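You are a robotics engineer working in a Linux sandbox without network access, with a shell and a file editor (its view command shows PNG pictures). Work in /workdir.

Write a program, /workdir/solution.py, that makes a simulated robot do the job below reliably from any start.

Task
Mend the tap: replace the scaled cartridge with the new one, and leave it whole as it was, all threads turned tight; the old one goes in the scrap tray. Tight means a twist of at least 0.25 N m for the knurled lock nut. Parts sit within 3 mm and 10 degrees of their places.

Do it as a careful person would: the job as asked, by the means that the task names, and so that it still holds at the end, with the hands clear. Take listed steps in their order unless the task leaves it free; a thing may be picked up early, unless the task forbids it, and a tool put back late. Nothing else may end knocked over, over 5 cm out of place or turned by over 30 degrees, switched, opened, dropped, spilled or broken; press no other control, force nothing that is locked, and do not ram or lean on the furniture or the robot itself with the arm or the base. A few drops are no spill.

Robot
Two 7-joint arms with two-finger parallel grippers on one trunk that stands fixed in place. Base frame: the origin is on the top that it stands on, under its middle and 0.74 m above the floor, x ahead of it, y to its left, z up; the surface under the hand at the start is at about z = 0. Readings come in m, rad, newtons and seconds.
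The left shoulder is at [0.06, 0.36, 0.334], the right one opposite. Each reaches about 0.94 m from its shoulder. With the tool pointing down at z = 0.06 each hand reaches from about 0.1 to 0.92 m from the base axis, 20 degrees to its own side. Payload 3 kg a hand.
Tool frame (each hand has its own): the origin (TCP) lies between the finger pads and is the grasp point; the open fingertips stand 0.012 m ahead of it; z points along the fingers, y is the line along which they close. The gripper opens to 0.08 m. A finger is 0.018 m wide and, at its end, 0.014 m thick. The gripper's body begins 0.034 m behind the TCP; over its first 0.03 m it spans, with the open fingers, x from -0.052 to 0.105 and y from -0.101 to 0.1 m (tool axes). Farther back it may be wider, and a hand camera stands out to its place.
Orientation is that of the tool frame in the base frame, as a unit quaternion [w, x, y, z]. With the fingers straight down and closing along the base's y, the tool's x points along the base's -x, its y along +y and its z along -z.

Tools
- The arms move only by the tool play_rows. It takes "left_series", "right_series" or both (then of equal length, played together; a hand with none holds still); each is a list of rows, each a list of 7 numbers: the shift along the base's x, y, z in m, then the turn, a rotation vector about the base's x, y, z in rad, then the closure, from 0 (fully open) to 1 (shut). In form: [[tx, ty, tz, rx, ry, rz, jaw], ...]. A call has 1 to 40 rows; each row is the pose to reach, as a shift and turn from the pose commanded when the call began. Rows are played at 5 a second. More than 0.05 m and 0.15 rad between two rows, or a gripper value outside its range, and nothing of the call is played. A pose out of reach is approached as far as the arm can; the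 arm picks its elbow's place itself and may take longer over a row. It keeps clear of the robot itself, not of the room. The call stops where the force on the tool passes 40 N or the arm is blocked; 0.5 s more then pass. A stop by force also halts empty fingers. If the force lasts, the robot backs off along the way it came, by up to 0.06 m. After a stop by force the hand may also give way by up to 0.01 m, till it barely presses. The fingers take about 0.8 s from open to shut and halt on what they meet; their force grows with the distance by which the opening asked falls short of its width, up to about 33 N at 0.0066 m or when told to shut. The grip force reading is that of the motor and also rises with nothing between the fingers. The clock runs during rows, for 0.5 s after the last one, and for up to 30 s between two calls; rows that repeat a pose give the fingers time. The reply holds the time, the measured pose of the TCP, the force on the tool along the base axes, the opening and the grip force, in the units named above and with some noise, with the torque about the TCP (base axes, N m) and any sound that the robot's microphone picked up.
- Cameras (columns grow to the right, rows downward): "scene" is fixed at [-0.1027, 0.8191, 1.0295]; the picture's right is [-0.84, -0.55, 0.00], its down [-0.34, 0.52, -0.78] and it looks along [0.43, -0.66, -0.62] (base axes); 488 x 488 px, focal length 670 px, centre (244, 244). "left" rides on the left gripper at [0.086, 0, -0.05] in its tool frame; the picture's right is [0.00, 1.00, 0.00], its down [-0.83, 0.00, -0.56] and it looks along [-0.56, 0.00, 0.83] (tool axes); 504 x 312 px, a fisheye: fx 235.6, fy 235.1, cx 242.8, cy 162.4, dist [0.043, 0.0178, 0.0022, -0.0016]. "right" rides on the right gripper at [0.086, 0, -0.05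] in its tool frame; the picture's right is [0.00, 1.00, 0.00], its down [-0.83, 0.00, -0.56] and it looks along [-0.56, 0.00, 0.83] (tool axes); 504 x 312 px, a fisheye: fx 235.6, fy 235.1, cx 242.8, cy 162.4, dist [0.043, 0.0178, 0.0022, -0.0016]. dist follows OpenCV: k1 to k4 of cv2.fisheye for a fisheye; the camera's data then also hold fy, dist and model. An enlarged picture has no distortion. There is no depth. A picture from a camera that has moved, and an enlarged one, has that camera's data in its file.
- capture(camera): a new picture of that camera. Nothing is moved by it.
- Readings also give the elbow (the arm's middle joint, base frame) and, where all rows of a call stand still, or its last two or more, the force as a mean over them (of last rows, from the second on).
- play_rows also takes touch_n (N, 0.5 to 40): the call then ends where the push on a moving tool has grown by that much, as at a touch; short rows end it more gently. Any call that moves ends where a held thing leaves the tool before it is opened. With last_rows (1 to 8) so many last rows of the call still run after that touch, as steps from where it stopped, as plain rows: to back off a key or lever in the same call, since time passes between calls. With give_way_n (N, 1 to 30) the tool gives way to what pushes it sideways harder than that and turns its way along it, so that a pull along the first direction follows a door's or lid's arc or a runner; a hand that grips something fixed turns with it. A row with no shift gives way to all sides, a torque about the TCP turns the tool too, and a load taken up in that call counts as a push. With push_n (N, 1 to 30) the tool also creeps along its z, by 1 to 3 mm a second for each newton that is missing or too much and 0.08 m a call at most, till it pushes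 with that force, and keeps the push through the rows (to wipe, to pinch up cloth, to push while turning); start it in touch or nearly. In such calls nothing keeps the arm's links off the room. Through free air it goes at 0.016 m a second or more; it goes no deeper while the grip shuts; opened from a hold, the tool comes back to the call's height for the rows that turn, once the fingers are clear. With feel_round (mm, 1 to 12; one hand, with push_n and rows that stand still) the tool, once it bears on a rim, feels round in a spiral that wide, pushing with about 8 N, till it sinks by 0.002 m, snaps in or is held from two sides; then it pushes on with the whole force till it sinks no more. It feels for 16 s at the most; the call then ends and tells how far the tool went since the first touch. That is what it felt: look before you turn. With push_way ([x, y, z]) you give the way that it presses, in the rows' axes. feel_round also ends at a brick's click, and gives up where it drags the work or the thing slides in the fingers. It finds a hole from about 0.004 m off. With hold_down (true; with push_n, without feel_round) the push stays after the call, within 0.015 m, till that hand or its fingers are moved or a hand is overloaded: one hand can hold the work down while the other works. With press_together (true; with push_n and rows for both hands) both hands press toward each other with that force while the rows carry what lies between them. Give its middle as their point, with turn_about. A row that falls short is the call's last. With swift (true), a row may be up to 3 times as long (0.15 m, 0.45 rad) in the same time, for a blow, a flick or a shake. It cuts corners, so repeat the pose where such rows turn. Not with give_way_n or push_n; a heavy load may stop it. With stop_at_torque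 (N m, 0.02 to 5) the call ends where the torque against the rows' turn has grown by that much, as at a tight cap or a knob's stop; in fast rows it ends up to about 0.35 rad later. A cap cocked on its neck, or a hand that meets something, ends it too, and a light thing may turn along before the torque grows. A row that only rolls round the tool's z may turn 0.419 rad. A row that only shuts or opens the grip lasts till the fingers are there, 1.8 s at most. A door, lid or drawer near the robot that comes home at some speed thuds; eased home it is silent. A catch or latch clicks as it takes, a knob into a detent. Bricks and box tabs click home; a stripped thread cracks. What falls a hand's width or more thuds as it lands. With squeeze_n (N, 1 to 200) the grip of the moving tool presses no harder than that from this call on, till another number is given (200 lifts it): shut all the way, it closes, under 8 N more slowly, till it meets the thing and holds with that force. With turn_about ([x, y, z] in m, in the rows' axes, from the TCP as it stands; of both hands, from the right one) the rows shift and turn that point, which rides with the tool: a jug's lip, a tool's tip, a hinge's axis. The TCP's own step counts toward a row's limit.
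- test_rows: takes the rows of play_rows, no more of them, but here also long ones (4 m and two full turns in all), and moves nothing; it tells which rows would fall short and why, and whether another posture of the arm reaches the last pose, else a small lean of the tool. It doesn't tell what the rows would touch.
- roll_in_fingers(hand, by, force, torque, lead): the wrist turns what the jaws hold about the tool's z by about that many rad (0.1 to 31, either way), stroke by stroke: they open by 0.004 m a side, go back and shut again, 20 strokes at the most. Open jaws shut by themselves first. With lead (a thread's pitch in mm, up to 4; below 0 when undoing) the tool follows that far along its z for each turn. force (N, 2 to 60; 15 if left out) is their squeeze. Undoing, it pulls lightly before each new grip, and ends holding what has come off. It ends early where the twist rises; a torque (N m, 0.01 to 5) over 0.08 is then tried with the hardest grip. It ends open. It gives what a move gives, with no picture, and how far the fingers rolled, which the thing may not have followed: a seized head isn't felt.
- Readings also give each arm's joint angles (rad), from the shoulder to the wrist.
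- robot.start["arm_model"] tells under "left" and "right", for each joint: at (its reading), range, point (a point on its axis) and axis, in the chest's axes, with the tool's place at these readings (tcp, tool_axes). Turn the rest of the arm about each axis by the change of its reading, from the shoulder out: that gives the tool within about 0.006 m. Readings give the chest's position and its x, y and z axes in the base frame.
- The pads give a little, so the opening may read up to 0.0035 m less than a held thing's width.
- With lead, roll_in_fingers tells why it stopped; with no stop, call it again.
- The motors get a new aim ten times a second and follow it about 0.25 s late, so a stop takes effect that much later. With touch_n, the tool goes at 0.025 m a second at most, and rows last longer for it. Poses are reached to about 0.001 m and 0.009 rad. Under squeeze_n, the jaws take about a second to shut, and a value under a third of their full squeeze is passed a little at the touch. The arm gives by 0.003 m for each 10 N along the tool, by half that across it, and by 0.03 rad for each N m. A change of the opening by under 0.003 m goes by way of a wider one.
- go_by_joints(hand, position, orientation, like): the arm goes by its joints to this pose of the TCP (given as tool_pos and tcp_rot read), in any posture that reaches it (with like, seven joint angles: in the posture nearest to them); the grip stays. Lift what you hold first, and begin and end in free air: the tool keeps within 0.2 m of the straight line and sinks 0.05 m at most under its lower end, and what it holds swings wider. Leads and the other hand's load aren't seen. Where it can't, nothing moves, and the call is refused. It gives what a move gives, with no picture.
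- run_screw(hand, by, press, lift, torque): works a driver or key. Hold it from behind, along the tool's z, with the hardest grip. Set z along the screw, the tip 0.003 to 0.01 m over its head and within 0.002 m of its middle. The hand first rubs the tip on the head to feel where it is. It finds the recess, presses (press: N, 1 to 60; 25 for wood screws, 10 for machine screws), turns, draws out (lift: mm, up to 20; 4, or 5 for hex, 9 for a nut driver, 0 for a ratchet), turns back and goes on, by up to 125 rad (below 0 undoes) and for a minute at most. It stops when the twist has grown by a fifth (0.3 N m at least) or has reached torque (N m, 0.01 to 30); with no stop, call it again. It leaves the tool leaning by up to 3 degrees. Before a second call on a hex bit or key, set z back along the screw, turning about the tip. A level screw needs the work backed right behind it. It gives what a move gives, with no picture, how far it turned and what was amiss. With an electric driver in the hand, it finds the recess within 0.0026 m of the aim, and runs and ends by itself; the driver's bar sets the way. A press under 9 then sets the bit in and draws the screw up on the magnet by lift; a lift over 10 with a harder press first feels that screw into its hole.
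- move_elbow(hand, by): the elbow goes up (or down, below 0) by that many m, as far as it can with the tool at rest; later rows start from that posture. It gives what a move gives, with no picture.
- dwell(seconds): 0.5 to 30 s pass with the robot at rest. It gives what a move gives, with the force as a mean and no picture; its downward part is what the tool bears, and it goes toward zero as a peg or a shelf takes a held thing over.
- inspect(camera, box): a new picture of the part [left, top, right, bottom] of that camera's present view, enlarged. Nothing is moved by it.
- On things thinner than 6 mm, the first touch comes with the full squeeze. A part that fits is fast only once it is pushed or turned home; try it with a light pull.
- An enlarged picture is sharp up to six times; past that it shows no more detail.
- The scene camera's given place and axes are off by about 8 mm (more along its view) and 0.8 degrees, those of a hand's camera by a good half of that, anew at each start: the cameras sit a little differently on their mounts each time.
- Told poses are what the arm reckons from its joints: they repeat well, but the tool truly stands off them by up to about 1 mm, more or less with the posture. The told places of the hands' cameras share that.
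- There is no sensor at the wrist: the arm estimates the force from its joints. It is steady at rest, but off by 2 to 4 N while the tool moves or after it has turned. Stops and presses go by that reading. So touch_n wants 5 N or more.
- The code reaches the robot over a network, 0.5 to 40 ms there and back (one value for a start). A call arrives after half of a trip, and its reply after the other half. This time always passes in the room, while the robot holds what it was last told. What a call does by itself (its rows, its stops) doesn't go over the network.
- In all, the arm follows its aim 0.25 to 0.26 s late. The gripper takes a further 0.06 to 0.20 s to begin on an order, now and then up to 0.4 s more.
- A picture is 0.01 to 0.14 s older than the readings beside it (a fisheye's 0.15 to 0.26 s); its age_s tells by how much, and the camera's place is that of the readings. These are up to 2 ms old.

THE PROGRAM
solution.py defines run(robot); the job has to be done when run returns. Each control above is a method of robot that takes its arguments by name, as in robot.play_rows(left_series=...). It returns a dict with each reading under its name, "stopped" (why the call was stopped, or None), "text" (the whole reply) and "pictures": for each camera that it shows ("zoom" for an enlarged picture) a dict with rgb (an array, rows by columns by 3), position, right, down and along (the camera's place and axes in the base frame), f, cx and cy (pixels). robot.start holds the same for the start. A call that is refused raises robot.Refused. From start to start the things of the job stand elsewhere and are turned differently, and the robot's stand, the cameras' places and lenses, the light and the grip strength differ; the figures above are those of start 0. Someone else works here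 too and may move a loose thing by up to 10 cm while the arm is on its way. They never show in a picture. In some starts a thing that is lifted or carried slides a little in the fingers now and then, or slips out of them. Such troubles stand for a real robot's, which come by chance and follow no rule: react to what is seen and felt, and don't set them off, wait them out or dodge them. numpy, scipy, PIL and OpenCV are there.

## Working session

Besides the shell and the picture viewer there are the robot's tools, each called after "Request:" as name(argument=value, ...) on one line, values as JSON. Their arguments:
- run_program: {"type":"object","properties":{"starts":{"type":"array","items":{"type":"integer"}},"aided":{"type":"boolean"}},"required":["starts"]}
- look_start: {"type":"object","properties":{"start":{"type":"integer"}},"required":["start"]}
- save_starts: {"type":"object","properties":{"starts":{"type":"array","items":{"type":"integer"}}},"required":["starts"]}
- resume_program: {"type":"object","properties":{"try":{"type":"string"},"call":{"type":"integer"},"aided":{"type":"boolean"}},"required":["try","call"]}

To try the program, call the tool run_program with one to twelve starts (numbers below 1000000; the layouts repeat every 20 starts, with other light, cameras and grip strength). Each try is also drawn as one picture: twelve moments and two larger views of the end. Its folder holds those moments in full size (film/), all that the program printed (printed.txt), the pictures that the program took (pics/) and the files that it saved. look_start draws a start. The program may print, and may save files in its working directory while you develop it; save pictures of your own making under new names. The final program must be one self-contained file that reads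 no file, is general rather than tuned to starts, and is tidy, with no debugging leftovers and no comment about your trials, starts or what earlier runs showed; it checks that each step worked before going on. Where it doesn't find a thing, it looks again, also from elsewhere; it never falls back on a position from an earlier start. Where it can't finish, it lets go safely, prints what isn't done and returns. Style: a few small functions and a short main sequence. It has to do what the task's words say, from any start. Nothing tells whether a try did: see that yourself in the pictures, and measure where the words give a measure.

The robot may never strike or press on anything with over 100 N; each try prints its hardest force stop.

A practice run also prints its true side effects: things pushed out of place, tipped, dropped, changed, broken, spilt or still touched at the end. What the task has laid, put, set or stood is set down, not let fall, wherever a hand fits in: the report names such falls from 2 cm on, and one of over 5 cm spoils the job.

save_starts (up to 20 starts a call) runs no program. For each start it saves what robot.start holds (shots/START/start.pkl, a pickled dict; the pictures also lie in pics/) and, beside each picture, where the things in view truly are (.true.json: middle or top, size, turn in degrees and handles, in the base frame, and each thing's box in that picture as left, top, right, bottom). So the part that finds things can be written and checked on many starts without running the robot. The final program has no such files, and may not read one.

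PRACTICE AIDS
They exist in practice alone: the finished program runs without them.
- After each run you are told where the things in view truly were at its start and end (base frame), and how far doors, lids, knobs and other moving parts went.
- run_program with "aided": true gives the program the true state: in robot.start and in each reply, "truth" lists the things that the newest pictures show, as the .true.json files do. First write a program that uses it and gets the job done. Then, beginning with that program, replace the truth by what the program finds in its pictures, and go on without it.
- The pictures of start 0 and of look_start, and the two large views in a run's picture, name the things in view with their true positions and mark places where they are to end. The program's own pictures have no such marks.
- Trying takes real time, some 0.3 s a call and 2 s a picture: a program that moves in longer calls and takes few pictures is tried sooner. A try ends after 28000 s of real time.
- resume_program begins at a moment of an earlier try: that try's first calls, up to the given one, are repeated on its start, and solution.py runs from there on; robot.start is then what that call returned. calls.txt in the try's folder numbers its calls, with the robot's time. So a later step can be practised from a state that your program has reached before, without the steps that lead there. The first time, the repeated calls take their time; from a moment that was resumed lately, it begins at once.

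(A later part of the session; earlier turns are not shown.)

Request:
run_program(starts=[1], aided=true)

```text
start 1: the program ran to its end; ended at 0 s after 8 calls; force stops 0; side effects: none; picture: runs/003_start1/film.png
truly, at the start (base frame, m): new cartridge middle [0.449, 0.026, 0.037], turned -134.0 degrees; tap lever middle [0.349, 0.15, 0.14], turned -90.0 degrees; dome cover middle [0.375, 0.15, 0.1], turned -90.0 degrees; scrap top [0.284, -0.076, 0.004], turned 127.0 degrees; leaflet middle [0.622, 0.068, 0.133], turned -96.0 degrees; tool box lid middle [0.664, 0.67, 0.167], turned to -0.0 degrees (shut 0.0, open 105.0); scrap tray middle [0.284, -0.076, 0.015], turned 127.0 degrees
truly, at the end (base frame, m): new cartridge middle [0.449, 0.026, 0.037], turned -134.0 degrees; tap lever middle [0.349, 0.15, 0.14], turned -90.0 degrees; dome cover middle [0.375, 0.15, 0.1], turned -90.0 degrees; scrap top [0.284, -0.076, 0.004], turned 127.0 degrees; leaflet middle [0.622, 0.068, 0.133], turned -96.0 degrees; tool box lid middle [0.664, 0.67, 0.167], turned to -0.0 degrees (shut 0.0, open 105.0); scrap tray middle [0.284, -0.076, 0.015], turned 127.0 degrees
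truly, parts that move: tool box lid turns from 0 (shut) to 105 (open) degrees: -0 at the start, -0 to -0 on the way, -0 at the end
1.95 times; it has an f, cx and cy of its own {'position': array([-0.1536, -0.243 ,  0.8273]), 'right': array([ 0.5441, -0.839 ,  0.    ]), 'down': array([-0.5987, -0.3883, -0.7005]), 'along': array([ 0.5877,  0.3812, -0.7136]), 'f': 1076.5, 'cx': 56.6, 'cy': 320.1, 'age_s': 0.048, 'rgb': (488, 488, 3)}
4.88 times; it has an f, cx and cy of its own {'position': array([-0.1536, -0.243 ,  0.8273]), 'right': array([ 0.5441, -0.839 ,  0.    ]), 'down': array([-0.5987, -0.3883, -0.7005]), 'along': array([ 0.5877,  0.3812, -0.7136]), 'f': 2691.2, 'cx': 68.3, 'cy': 751.5, 'age_s': 0.098, 'rgb': (488, 488, 3)}
4.88 times; it has an f, cx and cy of its own {'position': array([-0.1536, -0.243 ,  0.8273]), 'right': array([ 0.5441, -0.839 ,  0.    ]), 'down': array([-0.5987, -0.3883, -0.7005]), 'along': array([ 0.5877,  0.3812, -0.7136]), 'f': 2691.2, 'cx': -224.5, 'cy': 702.7, 'age_s': 0.081, 'rgb': (488, 488, 3)}
4.88 times; it has an f, cx and cy of its own {'position': array([-0.1536, -0.243 ,  0.8273]), 'right': array([ 0.5441, -0.839 ,  0.    ]), 'down': array([-0.5987, -0.3883, -0.7005]), 'along': array([ 0.5877,  0.3812, -0.7136]), 'f': 2691.2, 'cx': -566.1, 'cy': 556.3, 'age_s': 0.074, 'rgb': (488, 488, 3)}
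4.88 times; it has an f, cx and cy of its own {'position': array([-0.1536, -0.243 ,  0.8273]), 'right': array([ 0.5441, -0.839 ,  0.    ]), 'down': array([-0.5987, -0.3883, -0.7005]), 'along': array([ 0.5877,  0.3812, -0.7136]), 'f': 2691.2, 'cx': 141.5, 'cy': 409.9, 'age_s': 0.058, 'rgb': (488, 488, 3)}
3.75 times; it has an f, cx and cy of its own {'position': array([-0.1536, -0.243 ,  0.8273]), 'right': array([ 0.5441, -0.839 ,  0.    ]), 'down': array([-0.5987, -0.3883, -0.7005]), 'along': array([ 0.5877,  0.3812, -0.7136]), 'f': 2070.2, 'cx': -172.7, 'cy': 202.7, 'age_s': 0.098, 'rgb': (488, 488, 3)}
4.88 times; it has an f, cx and cy of its own {'position': array([-0.1536, -0.243 ,  0.8273]), 'right': array([ 0.5441, -0.839 ,  0.    ]), 'down': array([-0.5987, -0.3883, -0.7005]), 'along': array([ 0.5877,  0.3812, -0.7136]), 'f': 2691.2, 'cx': 312.3, 'cy': 68.3, 'age_s': 0.091, 'rgb': (488, 488, 3)}
9.76 times; it has an f, cx and cy of its own {'position': array([-0.1536, -0.243 ,  0.8273]), 'right': array([ 0.5441, -0.839 ,  0.    ]), 'down': array([-0.5987, -0.3883, -0.7005]), 'along': array([ 0.5877,  0.3812, -0.7136]), 'f': 5382.5, 'cx': -351.4, 'cy': -205.0, 'age_s': 0.074, 'rgb': (488, 488, 3)}
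```

```bash
cd /workdir; ls -R runs/003_start1; mkdir -p tools; cat > tools/mont.py <<'E'
import sys
from PIL import Image, ImageDraw
def mont(files,out,cols=4,scale=1.0):
    ims=[Image.open(f).convert('RGB') for f in files]
    ims=[im.resize((int(im.width*scale),int(im.height*scale)),Image.LANCZOS) for im in ims]
    w=max(i.width for i in ims);h=max(i.height for i in ims)
    rows=(len(ims)+cols-1)//cols
    M=Image.new('RGB',(w*min(cols,len(ims)),h*rows))
    d=ImageDraw.Draw(M)
    for i,im in enumerate(ims):
        M.paste(im,((i%cols)*w,(i//cols)*h)); d.text(((i%cols)*w+2,(i//cols)*h+2),'/'.join(files[i].split('/')[-3:]).replace('/pics',''),fill=(255,255,0))
    M.save(out)
if __name__=='__main__':
    mont(sys.argv[4:],sys.argv[1],int(sys.argv[2]),float(sys.argv[3]))
E
python3 tools/mont.py /tmp/m.png 4 1 runs/003_start1/pics/*zoom*.png
```

```text
runs/003_start1:
calls.txt
film
film.png
pics
printed.txt
solution.py

runs/003_start1/film:
00_0s.png
01_0s.png
02_0s.png
03_0s.png
04_0s.png
05_0s.png
06_0s.png
07_0s.png
08_0s.png
09_0s.png
10_0s.png
11_0s.png

runs/003_start1/pics:
000_left.json
000_left.png
000_right.json
000_right.png
000_scene.json
000_scene.png
001_zoom.json
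001_zoom.png
002_zoom.json
002_zoom.png
003_zoom.json
003_zoom.png
004_zoom.json
004_zoom.png
005_zoom.json
005_zoom.png
006_zoom.json
006_zoom.png
007_zoom.json
007_zoom.png
008_zoom.json
008_zoom.png
```

View /tmp/m.png

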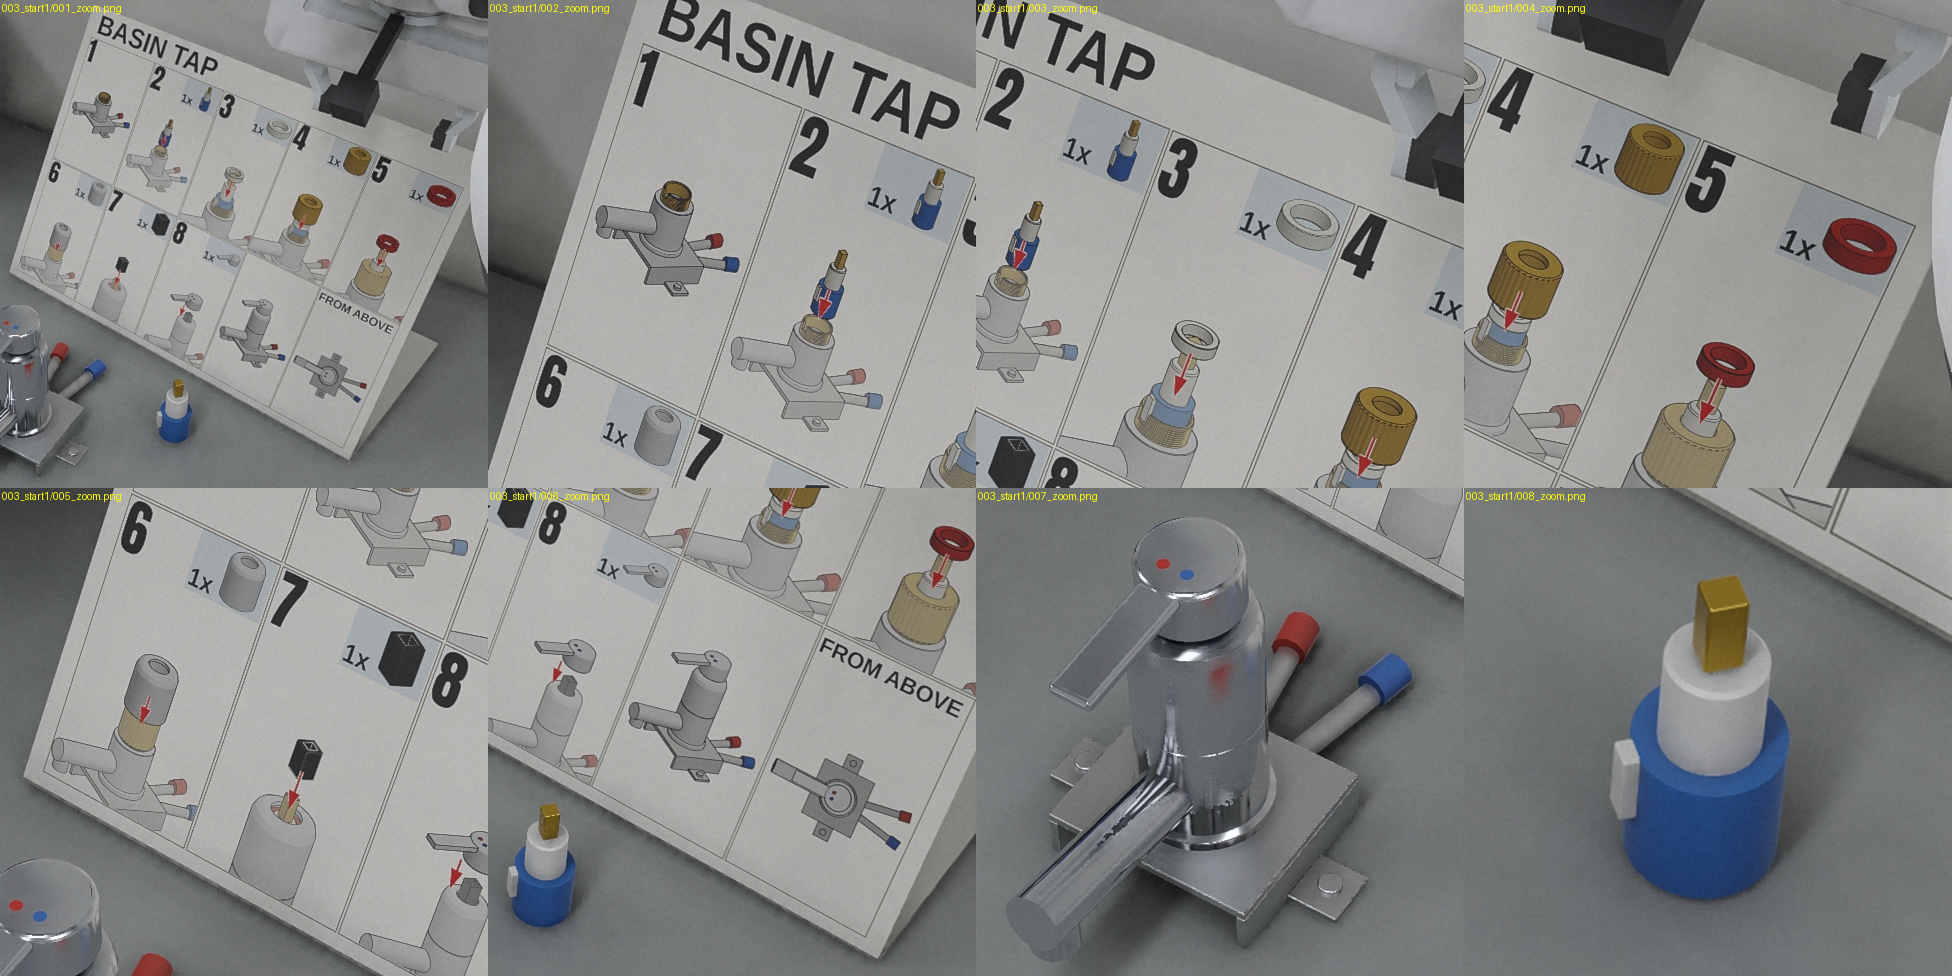

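```bash
cd /workdir
cat > dev.py <<'E'
import numpy as np, pickle, os
from scipy.spatial.transform import Rotation as Rot
DOWN=Rot.from_quat([0,1,0,0])
def down(yaw=0,pitch=0): return Rot.from_euler('z',yaw,degrees=True)*DOWN*Rot.from_euler('y',pitch,degrees=True)
class Arm:
    def __init__(s,robot,side):
        s.robot=robot;s.side=side;s.r=robot.start;s.jaw=float(np.clip(1-s.width/0.08,0,1))
        if s.r[side+'_gripper_force']>5: s.jaw=1.0
    @property
    def pos(s): return np.array(s.r[s.side+'_tool_pos'])
    @property
    def rot(s): return Rot.from_quat(s.r[s.side+'_tcp_rot'],scalar_first=True)
    @property
    def width(s): return s.r[s.side+'_width']
    def show(s,tag=''):
        r=s.r;d=s.side
        print(tag,'t',r['time_s'],'pos',r[d+'_tool_pos'],'rot',np.round((s.rot*DOWN.inv()).as_euler('xyz',degrees=True),2),'F',r[d+'_wrist_force'],'M',r[d+'_moment'],'w',r[d+'_width'],'g',r[d+'_gripper_force'],'stop',r['stopped'])
    def rows(s,rows,**k):
        s.r=s.robot.play_rows(**{s.side+'_series':[[float(x) for x in r] for r in rows]},**k);return s.r
    def by(s,d=(0,0,0),rv=(0,0,0),step=0.04,astep=0.14,hold=0,**k):
        d=np.array(d,float);rv=np.array(rv,float)
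        n=int(max(1,np.ceil(np.linalg.norm(d)/step),np.ceil(np.linalg.norm(rv)/astep)))
        rows=[[*(d*i/n),*(rv*i/n),s.jaw] for i in range(1,n+1)]
        return s.rows(rows+rows[-1:]*hold,**k)
    def to(s,p,R=None,**k):
        rv=(R*s.rot.inv()).as_rotvec() if R is not None else np.zeros(3)
        return s.by(np.array(p)-s.pos,rv,**k)
    def grip(s,w,**k):
        s.jaw=float(np.clip(1-w/0.08,0,1));return s.rows([[0]*6+[s.jaw]],**k)
    def cap(s): return s.robot.capture(camera=s.side)
    def zoom(s,p,half=40):
        R=s.rot;c=s.pos+R.apply([0.086,0,-0.05]);v=R.inv().apply(np.array(p)-c)
        x,y,z=v[1],-0.8269*v[0]-0.5624*v[2],-0.5624*v[0]+0.8269*v[2]
        th=np.arctan2(np.hypot(x,y),z);td=th*(1+0.043*th**2+0.0178*th**4)
        u=242.8+235.6*td*x/np.hypot(x,y);w=162.4+235.1*td*y/np.hypot(x,y)
        return s.robot.inspect(camera=s.side,box=[int(max(0,u-half)),int(max(0,w-half)),int(min(504,u+half)),int(min(312,w+half))])
def szoom(robot,cam,p,half=40):
    v=np.array(p)-cam['position'];z=v@cam['along']
    u=cam['cx']+cam['f']*(v@cam['right'])/z;w=cam['cy']+cam['f']*(v@cam['down'])/z
    return robot.inspect(camera='scene',box=[int(u-half),int(w-half),int(u+half),int(w+half)])
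def truth(r,skip=('leaflet','tool box','tool box lid','scrap')):
    T=r.get('truth')
    if isinstance(T,dict): T=T.get('things',T)
    for t in T or []:
        if t['name'] not in skip: print('   T',{k:v for k,v in t.items() if k not in('box','boxes')})
E
cat > solution.py <<'E'
import sys,os
sys.path.insert(0,'/workdir')
from dev import *
def run(robot):
    print(os.getcwd(), [a for a in dir(robot) if not a.startswith('_')])
    print(robot.start['truth'])
    a=Arm(robot,'right');cam=robot.start['pictures']['scene']
    tap=np.array([0.375,0.15,0])
    l=Arm(robot,'left'); l.to([0.35,0.55,0.4],down(0))
    r=a.to(tap+[0,0,0.34],down(0));print(r['text'],r.keys(),r['pictures'].keys())
    r=a.cap();print(r['text'],r.keys())
    a.to(tap+[0,0,0.2],down(0));a.show()
    a.to(tap+[0,0,0.2],down(0));a.show()
    a.cap()
    r=a.zoom(tap+[0,0,0.15],50);print(r['text'],{k:(v if k!='rgb' else v.shape) for k,v in r['pictures']['zoom'].items()})
    a.to(tap+[0,0,0.141],down(0),step=0.02);a.show()
    a.to(tap+[0,0,0.141],down(0),step=0.02);a.show()
    a.cap()
    r=a.grip(0);a.show();print(r['text'])
    szoom(robot,cam,tap+[0,0,0.12])
    for i in range(8):
        r=a.by([0,0,0.002]);a.show()
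    print(r['text'])
    a.by([0,0,0.04],step=0.01);a.show()
    truth(a.cap())
    a.zoom(tap+[0,0,0.13],50)
    szoom(robot,cam,tap+[0,0,0.12])
E
```

```text
(no output)
```

Request:
run_program(starts=[1], aided=true)

```text
start 1: the program ran to its end; ended at 17 s after 24 calls; force stops 0; side effects: hk lever is still touched; picture: runs/004_start1/film.png
truly, at the start (base frame, m): new cartridge middle [0.449, 0.026, 0.037], turned -134.0 degrees; tap lever middle [0.349, 0.15, 0.14], turned -90.0 degrees; dome cover middle [0.375, 0.15, 0.1], turned -90.0 degrees; scrap top [0.284, -0.076, 0.004], turned 127.0 degrees; leaflet middle [0.622, 0.068, 0.133], turned -96.0 degrees; tool box lid middle [0.664, 0.67, 0.167], turned to -0.0 degrees (shut 0.0, open 105.0); scrap tray middle [0.284, -0.076, 0.015], turned 127.0 degrees
truly, at the end (base frame, m): new cartridge middle [0.449, 0.026, 0.037], turned -134.0 degrees; heat limit ring middle [0.375, 0.15, 0.114], turned -90.0 degrees; stem adapter middle [0.375, 0.15, 0.132], turned -90.0 degrees; tap lever middle [0.349, 0.15, 0.196], turned -90.0 degrees; dome cover middle [0.375, 0.15, 0.1], turned -90.0 degrees; scaled cartridge middle [0.374, 0.15, 0.102], turned -90.0 degrees; scrap top [0.284, -0.076, 0.004], turned 127.0 degrees; leaflet middle [0.622, 0.068, 0.133], turned -96.0 degrees; scrap tray middle [0.284, -0.076, 0.015], turned 127.0 degrees; tool box lid middle [0.664, 0.67, 0.167], turned to -0.0 degrees (shut 0.0, open 105.0)
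truly, parts that move: tool box lid turns from 0 (shut) to 105 (open) degrees: -0 at the start, -0 to -0 on the way, -0 at the end
4]
chest axes: [[1.0, 0.0, 0.0], [0.0, 1.0, 0.0], [0.0, 0.0, 1.0]]
 t 10.4 pos [0.3744, 0.1497, 0.1422] rot [0. 0. 0.] F [2.1, -1.5, -2.6] M [-0.02, 0.24, 0.14] w 0.0398 g 32.4 stop None
 t 11.2 pos [0.3747, 0.1496, 0.1437] rot [0. 0. 0.] F [3.1, -1.3, -2.6] M [-0.01, 0.29, 0.16] w 0.0398 g 32.0 stop None
 t 11.9 pos [0.3753, 0.1502, 0.1466] rot [0. 0. 0.] F [1.9, -1.1, -0.9] M [0.07, 0.15, 0.06] w 0.0398 g 31.9 stop None
 t 12.7 pos [0.3749, 0.1497, 0.1484] rot [0. 0. 0.] F [2.0, -1.4, -1.6] M [0.11, 0.07, -0.07] w 0.0398 g 31.8 stop None
 t 13.4 pos [0.3748, 0.1495, 0.1502] rot [0. 0. 0.] F [1.6, -1.4, -3.0] M [0.02, 0.08, -0.05] w 0.0398 g 33.0 stop None
 t 14.2 pos [0.3749, 0.1493, 0.1522] rot [0. 0. 0.] F [0.7, -1.4, -3.5] M [0.07, -0.02, -0.12] w 0.0398 g 31.7 stop None
 t 14.9 pos [0.3748, 0.1493, 0.1543] rot [0. 0. 0.] F [0.0, -0.6, -3.2] M [-0.08, -0.03, 0.03] w 0.0398 g 32.2 stop None
 t 15.7 pos [0.375, 0.1492, 0.1566] rot [0. 0. 0.] F [-0.4, -1.4, -3.0] M [0.08, -0.1, -0.02] w 0.0398 g 32.1 stop None
time_s: 15.7
left_tool_pos: [0.3502, 0.5499, 0.3995]
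left_tcp_rot: [0.0, 0.0, 1.0, 0.0]
left_wrist_force: [-0.7, -0.6, -0.7]
left_moment: [0.01, 0.02, -0.04]
left_width: 0.0801
left_gripper_force: 0.1
left_joint angles: [-0.232, -0.707, -0.281, 2.519, -0.187, 1.312, -0.4]
left_elbow: [-0.0859, 0.3491, 0.626]
right_tool_pos: [0.375, 0.1492, 0.1566]
right_tcp_rot: [0.0, 0.0, 1.0, 0.0]
right_wrist_force: [-0.4, -1.4, -3.0]
right_moment: [0.08, -0.1, -0.02]
right_width: 0.0398
right_gripper_force: 32.1
right_joint angles: [0.737, 0.398, 0.29, 2.032, -0.166, 0.733, 1.129]
right_elbow: [0.189, -0.2109, 0.595]
right joints allow a turn about the tool's z of: [1.047, -5.236]
chest position: [0.0001, -0.0, 0.334]
chest axes: [[1.0, 0.0, 0.0], [0.0, 1.0, 0.0], [0.0, 0.0, 1.0]]
 t 17.0 pos [0.3749, 0.1496, 0.1971] rot [0. 0. 0.] F [0.3, -1.0, -1.5] M [0.05, 0.02, -0.1] w 0.0398 g 32.5 stop None
   T {'name': 'new cartridge', 'centre': [0.449, 0.026, 0.037], 'size': [0.03, 0.033, 0.073], 'yaw': -134.0, 'tilt': 0, 'foot_top_z': [0.0, 0.073]}
   T {'name': 'tap lever', 'centre': [0.349, 0.15, 0.196], 'size': [0.04, 0.092, 0.024], 'yaw': -90.0, 'tilt': 3, 'foot_top_z': [0.181, 0.21]}
   T {'name': 'dome cover', 'centre': [0.375, 0.15, 0.1], 'size': [0.051, 0.05, 0.052], 'yaw': -90.0, 'tilt': 0, 'foot_top_z': [0.074, 0.126]}
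   T {'name': 'scrap tray', 'centre': [0.284, -0.076, 0.015], 'size': [0.13, 0.1, 0.03], 'yaw': 127.0, 'tilt': 0, 'foot_top_z': [0.0, 0.03]}
```

```bash
cd /workdir; head -c 5000 runs/004_start1/printed.txt | cut -c1-700; ls runs/004_start1/pics; head -c 600 runs/004_start1/calls.txt; python3 tools/mont.py /tmp/m.png 4 1 $(ls runs/004_start1/pics/*.png | tail -n +4)
```

```text
/workdir/runs/004_start1 ['Refused', 'start']
[{'name': 'new cartridge', 'centre': [0.449, 0.026, 0.037], 'size': [0.03, 0.033, 0.073], 'yaw': -134.0, 'tilt': 0, 'foot_top_z': [0.0, 0.073]}, {'name': 'tap lever', 'centre': [0.349, 0.15, 0.14], 'size': [0.04, 0.092, 0.024], 'yaw': -90.0, 'tilt': 3, 'foot_top_z': [0.125, 0.154]}, {'name': 'dome cover', 'centre': [0.375, 0.15, 0.1], 'size': [0.051, 0.05, 0.052], 'yaw': -90.0, 'tilt': 0, 'foot_top_z': [0.074, 0.126]}, {'name': 'scrap', 'top': [0.284, -0.076, 0.004], 'size': [0.124, 0.094], 'yaw': 127.0}, {'name': 'leaflet', 'centre': [0.622, 0.068, 0.133], 'size': [0.42, 0.193, 0.265], 'yaw': -96.0, 'tilt': 0, 'foot_top_z': [0.0, 0.265]}, {'name': 'tool box lid', 'centre': [0.664, 0.67, 0.1
time_s: 4.3
left_tool_pos: [0.3501, 0.55, 0.3996]
left_tcp_rot: [0.0, 0.0, 1.0, 0.0]
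left_wrist_force: [0.3, -1.0, 0.6]
left_moment: [-0.07, 0.09, -0.05]
left_width: 0.0801
left_gripper_force: 0.1
left_joint angles: [-0.232, -0.707, -0.281, 2.519, -0.187, 1.312, -0.4]
left_elbow: [-0.0859, 0.3491, 0.626]
right_tool_pos: [0.3749, 0.1504, 0.3404]
right_tcp_rot: [0.0, 0.0, 1.0, -0.001]
right_wrist_force: [0.7, -2.5, 1.0]
right_moment: [0.22, 0.08, 0.01]
right_width: 0.0801
right_gripper_force: 0.1
right_joint angles: [0.71, 0.157, 0.326, 1.855, -0.056, 1.138, 1.056]
right_elbow: [0.1389, -0.257, 0.634]
right joints allow a turn about the tool's z of: [1.047, -4.712]
chest position: [0.0001, -0.0, 0.334]
chest axes: [[1.0, 0.0001, 0.0], [-0.0001, 1.0, 0.0], [0.0, 0.0, 1.0]] dict_keys(['stopped', 'text', 'time_s', 'left_tool_pos', 'left_tcp_rot', 'left_wrist_force', 'left_moment', 'left_width', 'left_gripper_force', 'left_joint angles', 'left_elbow', 'right_tool_pos', 'right_tcp_rot', 'right_wrist_force', 'right_moment', 'right_width', 'right_gripper_force', 'right_joint angles', 'right_elbow', "right joints allow a turn about the tool's z of", 'chest position', 'chest axes', 'truth', 'pictures']) dict_keys([])
taken dict_keys(['stopped', 'text', 'taken', 'truth', 'pictures'])
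 t 5.7 pos [0.375, 0.1501, 0.1998] rot [0. 0. 0.] F [0.0, -2.6, -1.6] M [0.18, -0.02, 0.07] w 0.0801 g 0.0 stop None
 t 6.4 pos [0.3753, 0.1496, 0.1997] rot [0. 0. 0.] F [-0.1, -2.8, -2.2] M [0.21, -0.08, 0.06] w 0.0801 g 0.0 stop None
4.82 times; it has an f, cx and cy of its own {'position': array([0.2894, 0.1495, 0.2512]), 'right': array([-3.e-04,  1.e+00, -9.e-04]), 'down': array([8.274e-01, 7.000e-04, 5.615e-01]), 'along': array([ 5.615e-01, -5.000e-04, -8.274e-01]), 'f': 1136.4, 'cx': 250.6, 'cy': 120.8, 'age_s': 0.152, 'rgb': (504, 504, 3)}
 t 7.7 pos [0.3749, 0.1501, 0.1415] rot [0. 0. 0.] F [-0.5, -2.2, 0.0] M [0.17, -0.11, -0.04] w 0.0801 g 0.0 stop None
 t 8.4 pos [0.3748, 0.1498, 0.1412] rot [0. 0. 0.] F [-0.1, -2.2, -0.3] M [0.19, 0.0, 0.09] w 0.0801 g 0.1 stop None
 t 9.6 pos [0.3746, 0.1497, 0.1409] rot [0. 0. 0.] F [1.6, -1.4, -0.7] M [0.08, 0.18, 0.13] w 0.0398 g 32.0 stop None
time_s: 9.6
left_tool_pos: [0.3502, 0.5499, 0.3996]
left_tcp_rot: [0.0, 0.0, 1.0, 0.0]
left_wrist_force: [-0.4, -0.7, -0.4]
left_mean force: [-0.5, -0.78, -0.07]
left_moment: [0.17, 0.02, -0.09]
left_width: 0.0801
left_gripper_force: 0.1
left_joint angles: [-0.232, -0.707, -0.281, 2.519, -0.187, 1.312, -0.4]
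left_elbow: [-0.0859, 0.3491, 0.626]
right_tool_pos: [0.3746, 0.1497, 0.1409]
right_tcp_rot: [0.0, 0.0, 1.0, 0.0]
right_wrist_force: [1.6, -1.4, -0.7]
right_mean force: [0.97, -1.9, -0.4]
right_moment: [0.08, 0.18, 0.13]
right_width: 0.0398
right_gripper_force: 32.0
right_joint angles: [0.744, 0.429, 0.281, 2.033, -0.18, 0.703, 1.138]
right_elbow: [0.1941, -0.2051, 0.588]
right joints allow a turn about the tool's z of: [1.047, -5.236]
chest position: [0.0001, -0.0, 0.334]
chest axes: [[1.0, 0.0, 0.0], [0.0, 1.0, 0.0], [0.0, 0.0, 1.0]]
 t 10.4 pos [0.3744, 0.1497, 0.1422] rot [0. 0. 0.] F [2.1, -1.5, -2.6] M [-0.02, 0.24, 0.14] w 0.0398 g 32.4 stop None
 t 11.2 pos [0.3747, 0.1496, 0.1437] rot [0. 0. 0.] F [3.1, -1.3, -2.6] M [-0.01, 0.29, 0.16] w 0.0398 g 32.0 stop None
 t 11.9 pos [0.3753, 0.1502, 0.1466] rot [0. 0. 0.] F [1.9, -1.1, -0.9] M [0.07, 0.15, 0.06] w 0.0398 g 31.9 stop None
 t 12.7 pos [0.3749, 0.1497, 0.1484] rot [0. 0. 0.] F [2.0, -1.4, -1.6] M [0.11, 0.07, -0.07] w 0.0398 g 31.8 stop None
 t 13.4 pos [0.3748, 0.1495, 0.1502] rot [0. 0. 0.] F [1.6, -1.4, -3.0] M [0.02, 0.08, -0.05] w 0.0398 g 33.0 stop None
 t 14.2 pos [0.3749, 0.1493, 0.1522] rot [0. 0. 0.] F [0.7, -1.4, -3.5] M [0.07, -0.02, -0.12] w 0.0398 g 31.7 stop None
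 t 14.9 pos [0.3748, 0.1493, 0.1543] rot [0. 0. 0.] F [0.0, -0.6, -3.2] M [-0.08, -0.03, 0.03] w 0.0398 g 32.2 stop None
 t 15.7 pos [0.375, 0.1492, 0.1566] rot [0. 0. 0.] F [-0.4, -1.4
000_left.json
000_left.png
000_right.json
000_right.png
000_scene.json
000_scene.png
003_right.json
003_right.png
007_right.json
007_right.png
008_zoom.json
008_zoom.png
011_right.json
011_right.png
013_zoom.json
013_zoom.png
025_right.json
025_right.png
026_zoom.json
026_zoom.png
027_zoom.json
027_zoom.png
1 2.0 s play_rows
2 4.3 s play_rows
3 4.3 s capture
4 5.7 s play_rows
5 6.4 s play_rows
6 6.5 s capture
7 6.5 s inspect
8 7.7 s play_rows
9 8.4 s play_rows
10 8.5 s capture
11 9.6 s play_rows
12 9.7 s inspect
13 10.4 s play_rows
14 11.2 s play_rows
15 11.9 s play_rows
16 12.7 s play_rows
17 13.4 s play_rows
18 14.2 s play_rows
19 14.9 s play_rows
20 15.7 s play_rows
21 17.0 s play_rows
22 17.0 s capture
23 17.1 s inspect
24 17.1 s inspect
```

View /tmp/m.png

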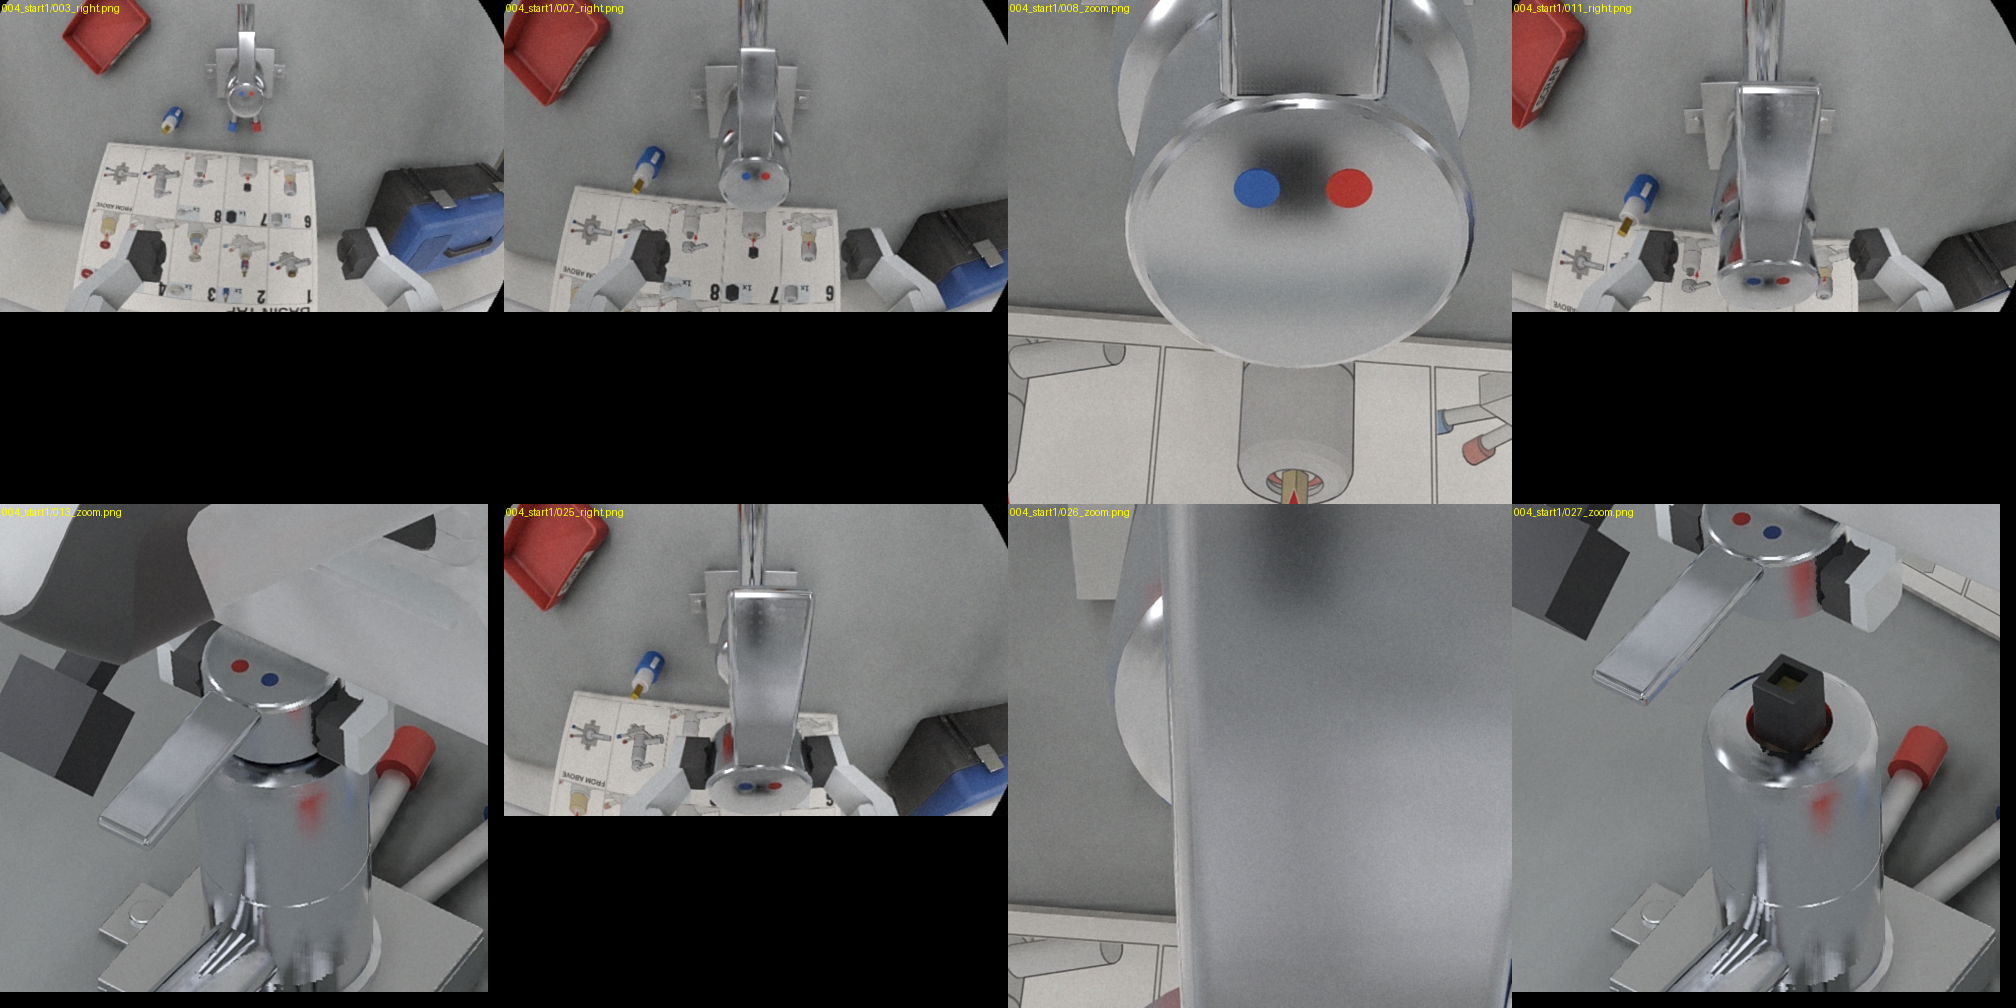

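```bash
cd /workdir; cat > solution.py <<'E'
import sys,os
sys.path.insert(0,'/workdir')
from dev import *
tap=np.array([0.375,0.15,0])
def park(a,xy,z,w):
    a.to([*xy,0.2]);a.to([*xy,z+0.01],down(0));a.to([*xy,z-0.005],touch_n=6,step=0.002);a.show('parked')
    a.grip(w);a.to([*xy,0.2]);
def pull(a,z,w,n=5):
    a.jaw=1-w/0.08
    a.to(tap+[0,0,0.2],down(0));a.to(tap+[0,0,z+0.03],down(0));truth(a.zoom(tap+[0,0,z],50));a.to(tap+[0,0,z],down(0),step=0.01);a.grip(0);a.show('grip')
    for i in range(n):
        a.by([0,0,0.002]);a.show()
        if a.r['right_wrist_force'][2]<-12: return False
    return True
def run(robot):
    cam=pickle.load(open('/workdir/shots/1/start.pkl','rb'))['pictures']['scene']
    a=Arm(robot,'right')
    park(a,[0.22,0.1],0.0155,0.07)
    szoom(robot,cam,[0.22,0.1,0.01])
    pull(a,0.139,0.04)
    a.to(tap+[0,0,0.18],step=0.01);a.zoom(a.pos,50);truth(szoom(robot,cam,tap+[0,0,0.13]))
    park(a,[0.26,0.2],0.017,0.04)
    ok=pull(a,0.11,0.08)
    if ok: a.to(tap+[0,0,0.2],step=0.01)
    a.cap();truth(szoom(robot,cam,tap+[0,0,0.12]))
E
```

```text
(no output)
```

Request:
resume_program(try="004_start1", call=21, aided=true)

```text
start 1: the program ran to its end; ended at 53 s after 37 calls; force stops 2, the hardest at 40 N; side effects: hk dome is still touched; picture: runs/005_start1/film.png
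truly, at the start (base frame, m): new cartridge middle [0.449, 0.026, 0.037], turned -134.0 degrees; tap lever middle [0.349, 0.15, 0.14], turned -90.0 degrees; dome cover middle [0.375, 0.15, 0.1], turned -90.0 degrees; scrap top [0.284, -0.076, 0.004], turned 127.0 degrees; leaflet middle [0.622, 0.068, 0.133], turned -96.0 degrees; tool box lid middle [0.664, 0.67, 0.167], turned to -0.0 degrees (shut 0.0, open 105.0); scrap tray middle [0.284, -0.076, 0.015], turned 127.0 degrees
truly, at the end (base frame, m): new cartridge middle [0.449, 0.026, 0.037], turned -134.0 degrees; heat limit ring middle [0.375, 0.15, 0.114], turned -90.0 degrees; stem adapter middle [0.26, 0.199, 0.011], turned -90.0 degrees; tap lever middle [0.195, 0.1, 0.012], turned -90.0 degrees; knurled lock nut middle [0.375, 0.15, 0.093], turned -90.0 degrees; dome cover middle [0.375, 0.15, 0.19], turned -90.0 degrees; scaled cartridge middle [0.374, 0.15, 0.102], turned -90.0 degrees; scrap top [0.284, -0.076, 0.004], turned 127.0 degrees; leaflet middle [0.622, 0.068, 0.133], turned -96.0 degrees; scrap tray middle [0.284, -0.076, 0.015], turned 127.0 degrees; tool box lid middle [0.664, 0.67, 0.167], turned to -0.0 degrees (shut 0.0, open 105.0)
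truly, parts that move: tool box lid turns from 0 (shut) to 105 (open) degrees: -0 at the start, -0 to -0 on the way, -0 at the end
 lever', 'centre': [0.195, 0.1, 0.012], 'size': [0.04, 0.092, 0.024], 'yaw': -90.0, 'tilt': 0, 'foot_top_z': [0.0, 0.024]}
   T {'name': 'dome cover', 'centre': [0.375, 0.15, 0.1], 'size': [0.051, 0.05, 0.052], 'yaw': -90.0, 'tilt': 0, 'foot_top_z': [0.074, 0.126]}
   T {'name': 'scaled cartridge', 'centre': [0.374, 0.15, 0.102], 'size': [0.03, 0.033, 0.073], 'yaw': -90.0, 'tilt': 0, 'foot_top_z': [0.066, 0.139]}
   T {'name': 'scrap tray', 'centre': [0.284, -0.076, 0.015], 'size': [0.13, 0.1, 0.03], 'yaw': 127.0, 'tilt': 0, 'foot_top_z': [0.0, 0.03]}
grip t 46.7 pos [0.375, 0.1499, 0.1104] rot [ 0.   -0.34  0.  ] F [1.8, -0.9, 1.2] M [0.0, 0.19, 0.0] w 0.0506 g 31.5 stop None
 t 47.5 pos [0.375, 0.1499, 0.1104] rot [ 0.   -0.34  0.  ] F [2.8, 0.4, -4.0] M [0.04, 0.19, 0.02] w 0.0506 g 32.4 stop None
 t 48.2 pos [0.3754, 0.1503, 0.1146] rot [ 0.   -0.46  0.  ] F [0.1, -2.8, 0.0] M [-0.07, 0.25, 0.08] w 0.0506 g 31.5 stop None
 t 49.0 pos [0.3755, 0.1504, 0.1158] rot [ 0.   -0.34  0.  ] F [1.3, -2.4, -1.1] M [-0.07, 0.23, 0.02] w 0.0506 g 32.2 stop None
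 t 49.7 pos [0.3756, 0.1504, 0.1183] rot [ 0.   -0.34  0.  ] F [1.3, -1.5, -0.7] M [-0.09, 0.16, -0.01] w 0.0506 g 32.3 stop None
 t 50.5 pos [0.3755, 0.1503, 0.1203] rot [-0.11 -0.34  0.  ] F [0.4, -0.9, -1.1] M [-0.06, 0.15, 0.0] w 0.0506 g 31.8 stop None
   T {'name': 'new cartridge', 'centre': [0.449, 0.026, 0.037], 'size': [0.03, 0.033, 0.073], 'yaw': -134.0, 'tilt': 0, 'foot_top_z': [0.0, 0.073]}
   T {'name': 'heat limit ring', 'centre': [0.375, 0.15, 0.114], 'size': [0.031, 0.029, 0.009], 'yaw': -90.0, 'tilt': 0, 'foot_top_z': [0.11, 0.119]}
   T {'name': 'stem adapter', 'centre': [0.26, 0.199, 0.011], 'size': [0.015, 0.015, 0.022], 'yaw': -90.0, 'tilt': 0, 'foot_top_z': [0.0, 0.022]}
   T {'name': 'tap lever', 'centre': [0.195, 0.1, 0.012], 'size': [0.04, 0.092, 0.024], 'yaw': -90.0, 'tilt': 0, 'foot_top_z': [0.0, 0.024]}
   T {'name': 'knurled lock nut', 'centre': [0.375, 0.15, 0.093], 'size': [0.044, 0.044, 0.033], 'yaw': -90.0, 'tilt': 0, 'foot_top_z': [0.077, 0.11]}
   T {'name': 'dome cover', 'centre': [0.375, 0.149, 0.19], 'size': [0.051, 0.05, 0.052], 'yaw': -90.0, 'tilt': 0, 'foot_top_z': [0.164, 0.216]}
   T {'name': 'scaled cartridge', 'centre': [0.374, 0.15, 0.102], 'size': [0.03, 0.033, 0.073], 'yaw': -90.0, 'tilt': 0, 'foot_top_z': [0.066, 0.139]}
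   T {'name': 'scrap tray', 'centre': [0.284, -0.076, 0.015], 'size': [0.13, 0.1, 0.03], 'yaw': 127.0, 'tilt': 0, 'foot_top_z': [0.0, 0.03]}
```

```bash
cd /workdir; grep -v '   T' runs/005_start1/printed.txt | head -9; grep adapter runs/005_start1/printed.txt | head -2; tail -3 runs/005_start1/calls.txt; python3 tools/mont.py /tmp/m.png 4 0.8 $(ls runs/005_start1/pics/*.png | tail -n 7)
```

```text
parked t 22.4 pos [0.2203, 0.1002, 0.0126] rot [0. 0. 0.] F [0.0, -0.2, -1.3] M [0.0, -0.13, 0.01] w 0.0398 g 32.0 stop stopped in row 8 (right hand): the force on the tool changed by as much as was asked; the commanded pose now lies on the row's line, as far along as the tool got
grip t 29.8 pos [0.3754, 0.1502, 0.1394] rot [ 0.23 -0.23  0.11] F [0.7, 0.0, 0.5] M [-0.02, -0.22, -0.02] w 0.0143 g 32.2 stop None
 t 30.5 pos [0.3754, 0.1502, 0.1414] rot [ 0.23 -0.23  0.11] F [0.8, 0.9, -0.4] M [-0.18, -0.18, -0.08] w 0.0143 g 31.7 stop None
 t 31.2 pos [0.3754, 0.1502, 0.1434] rot [ 0.23 -0.23  0.11] F [0.2, 0.4, -1.3] M [-0.08, -0.11, -0.08] w 0.0143 g 31.4 stop None
 t 32.0 pos [0.3756, 0.1503, 0.1454] rot [ 0.23 -0.23  0.11] F [0.4, 1.3, -2.6] M [-0.15, 0.05, 0.0] w 0.0143 g 32.3 stop None
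 t 32.8 pos [0.3756, 0.15, 0.1471] rot [ 0.23 -0.23  0.11] F [1.0, 0.9, -3.2] M [-0.12, 0.06, 0.07] w 0.0143 g 31.9 stop None
 t 33.5 pos [0.3756, 0.1502, 0.1492] rot [ 0.23 -0.23  0.11] F [0.2, 0.2, -2.5] M [0.0, -0.03, 0.04] w 0.0143 g 32.1 stop None
parked t 38.7 pos [0.2604, 0.199, 0.0348] rot [-0.46  0.11 -0.12] F [-0.9, -0.9, 2.1] M [0.05, -0.02, 0.08] w 0.0143 g 31.6 stop stopped in row 1 (right hand): the force on the tool passed its limit at 40 N (the readings are from after the stop); the commanded pose is now the measured one
grip t 46.7 pos [0.375, 0.1499, 0.1104] rot [ 0.   -0.34  0.  ] F [1.8, -0.9, 1.2] M [0.0, 0.19, 0.0] w 0.0506 g 31.5 stop None
   T {'name': 'stem adapter', 'centre': [0.375, 0.15, 0.132], 'size': [0.015, 0.015, 0.022], 'yaw': -90.0, 'tilt': 0, 'foot_top_z': [0.121, 0.143]}
   T {'name': 'stem adapter', 'centre': [0.375, 0.15, 0.173], 'size': [0.015, 0.015, 0.022], 'yaw': -90.0, 'tilt': 0, 'foot_top_z': [0.162, 0.184]}
56 52.6 s play_rows
57 52.7 s capture
58 52.7 s inspect
```

View /tmp/m.png

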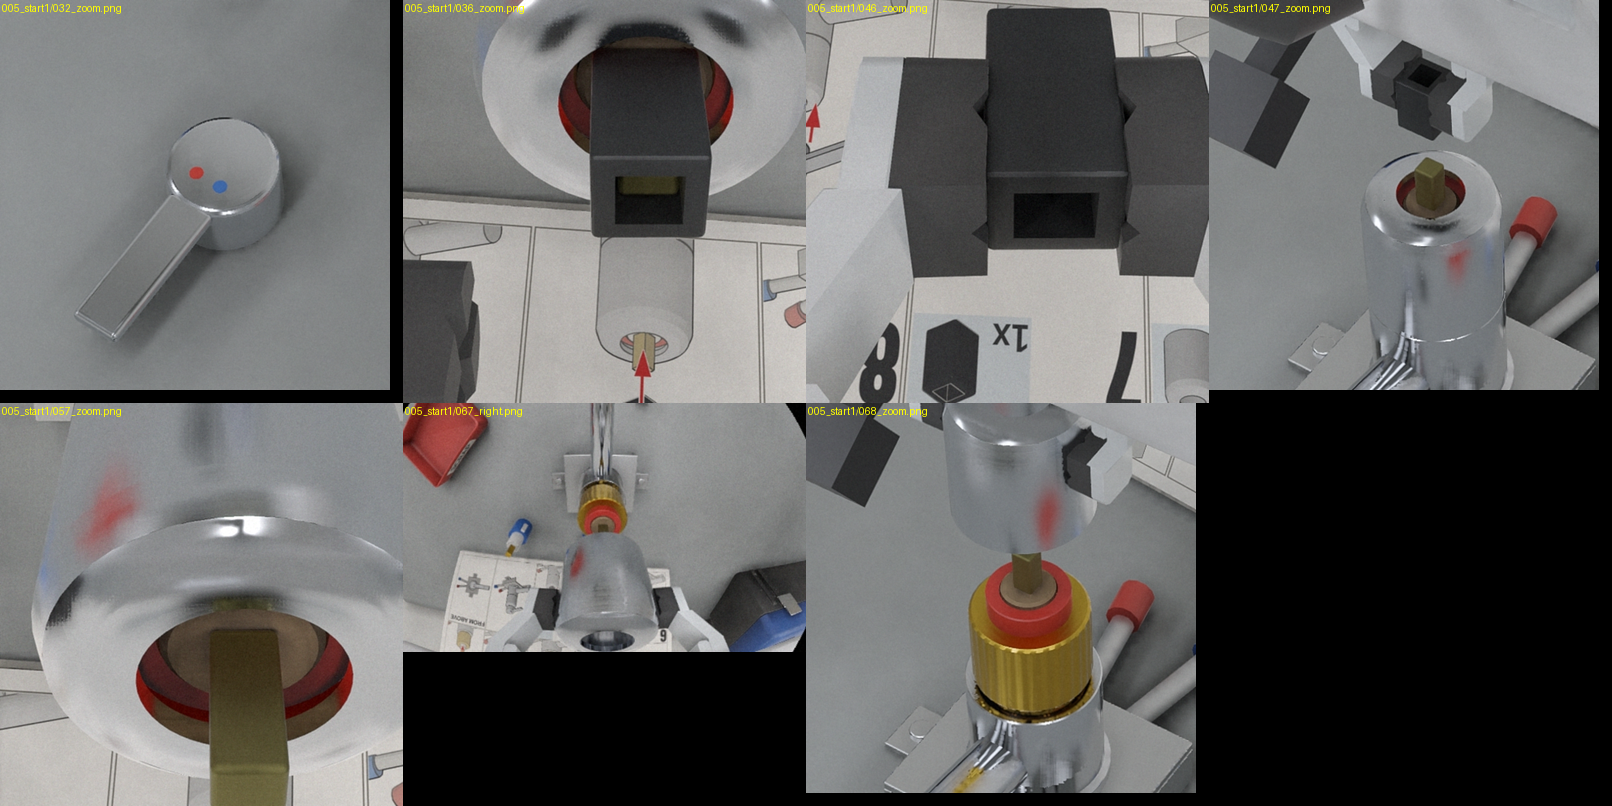

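```bash
cd /workdir; sed -i "s/def truth(r,skip=.*/def truth(r,only='',skip=('leaflet','tool box','tool box lid','scrap','scrap tray')):/; s/if t\['name'\] not in skip: print.*/if t['name'] not in skip and any(o in t['name'] for o in only.split('|')): print('   T',t['name'],t['centre'],t['size'],t['yaw'],t['tilt'],t['foot_top_z'])/; s/'stop',r\['stopped'\])/'stop',(r['stopped'] or '')[:90])/" dev.py
cat > solution.py <<'E'
import sys,os
sys.path.insert(0,'/workdir')
from dev import *
tap=np.array([0.375,0.15,0])
def park(a,xy,z,w):
    a.to([*xy,0.2]);a.to([*xy,z+0.01],down(0));a.to([*xy,z-0.005],touch_n=6,step=0.002);a.show('parked')
    a.grip(w);a.to([*xy,0.2]);
def pull(a,z,w,n=3):
    a.jaw=1-w/0.08
    a.to(tap+[0,0,0.2],down(0));a.to(tap+[0,0,z+0.04],down(0));truth(a.zoom(tap+[0,0,z],60),'ring|nut|wash');a.to(tap+[0,0,z],down(0),step=0.01);a.grip(0);a.show('grip')
    for i in range(n):
        a.by([0,0,0.002]);a.show()
        if a.r['right_wrist_force'][2]<-12: return False
    return True
def extra(r): print([l for l in r['text'].split('\n') if not l.startswith(('left_','chest','right_','time_s'))], [k for k in r if not k.startswith(('left_','chest','right_','time_s'))])
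def run(robot):
    cam=pickle.load(open('/workdir/shots/1/start.pkl','rb'))['pictures']['scene']
    a=Arm(robot,'right')
    park(a,[0.42,0.31],0.036,0.08)
    pull(a,0.1235,0.05)
    a.to(tap+[0,0,0.18],step=0.01);a.zoom(a.pos-[0,0,0.008],50);szoom(robot,cam,tap+[0,0,0.13])
    park(a,[0.34,0.31],0.0135,0.05)
    pull(a,0.108,0.07,0)
    for i in range(8):
        a.r=robot.roll_in_fingers(hand='right',by=-3.14,force=30,torque=1.0,lead=-1.5);a.show('roll');extra(a.r)
        truth(szoom(robot,cam,tap+[0,0,0.1]),'nut')
        if a.r['right_gripper_force']>5: break
E
```

```text
(no output)
```

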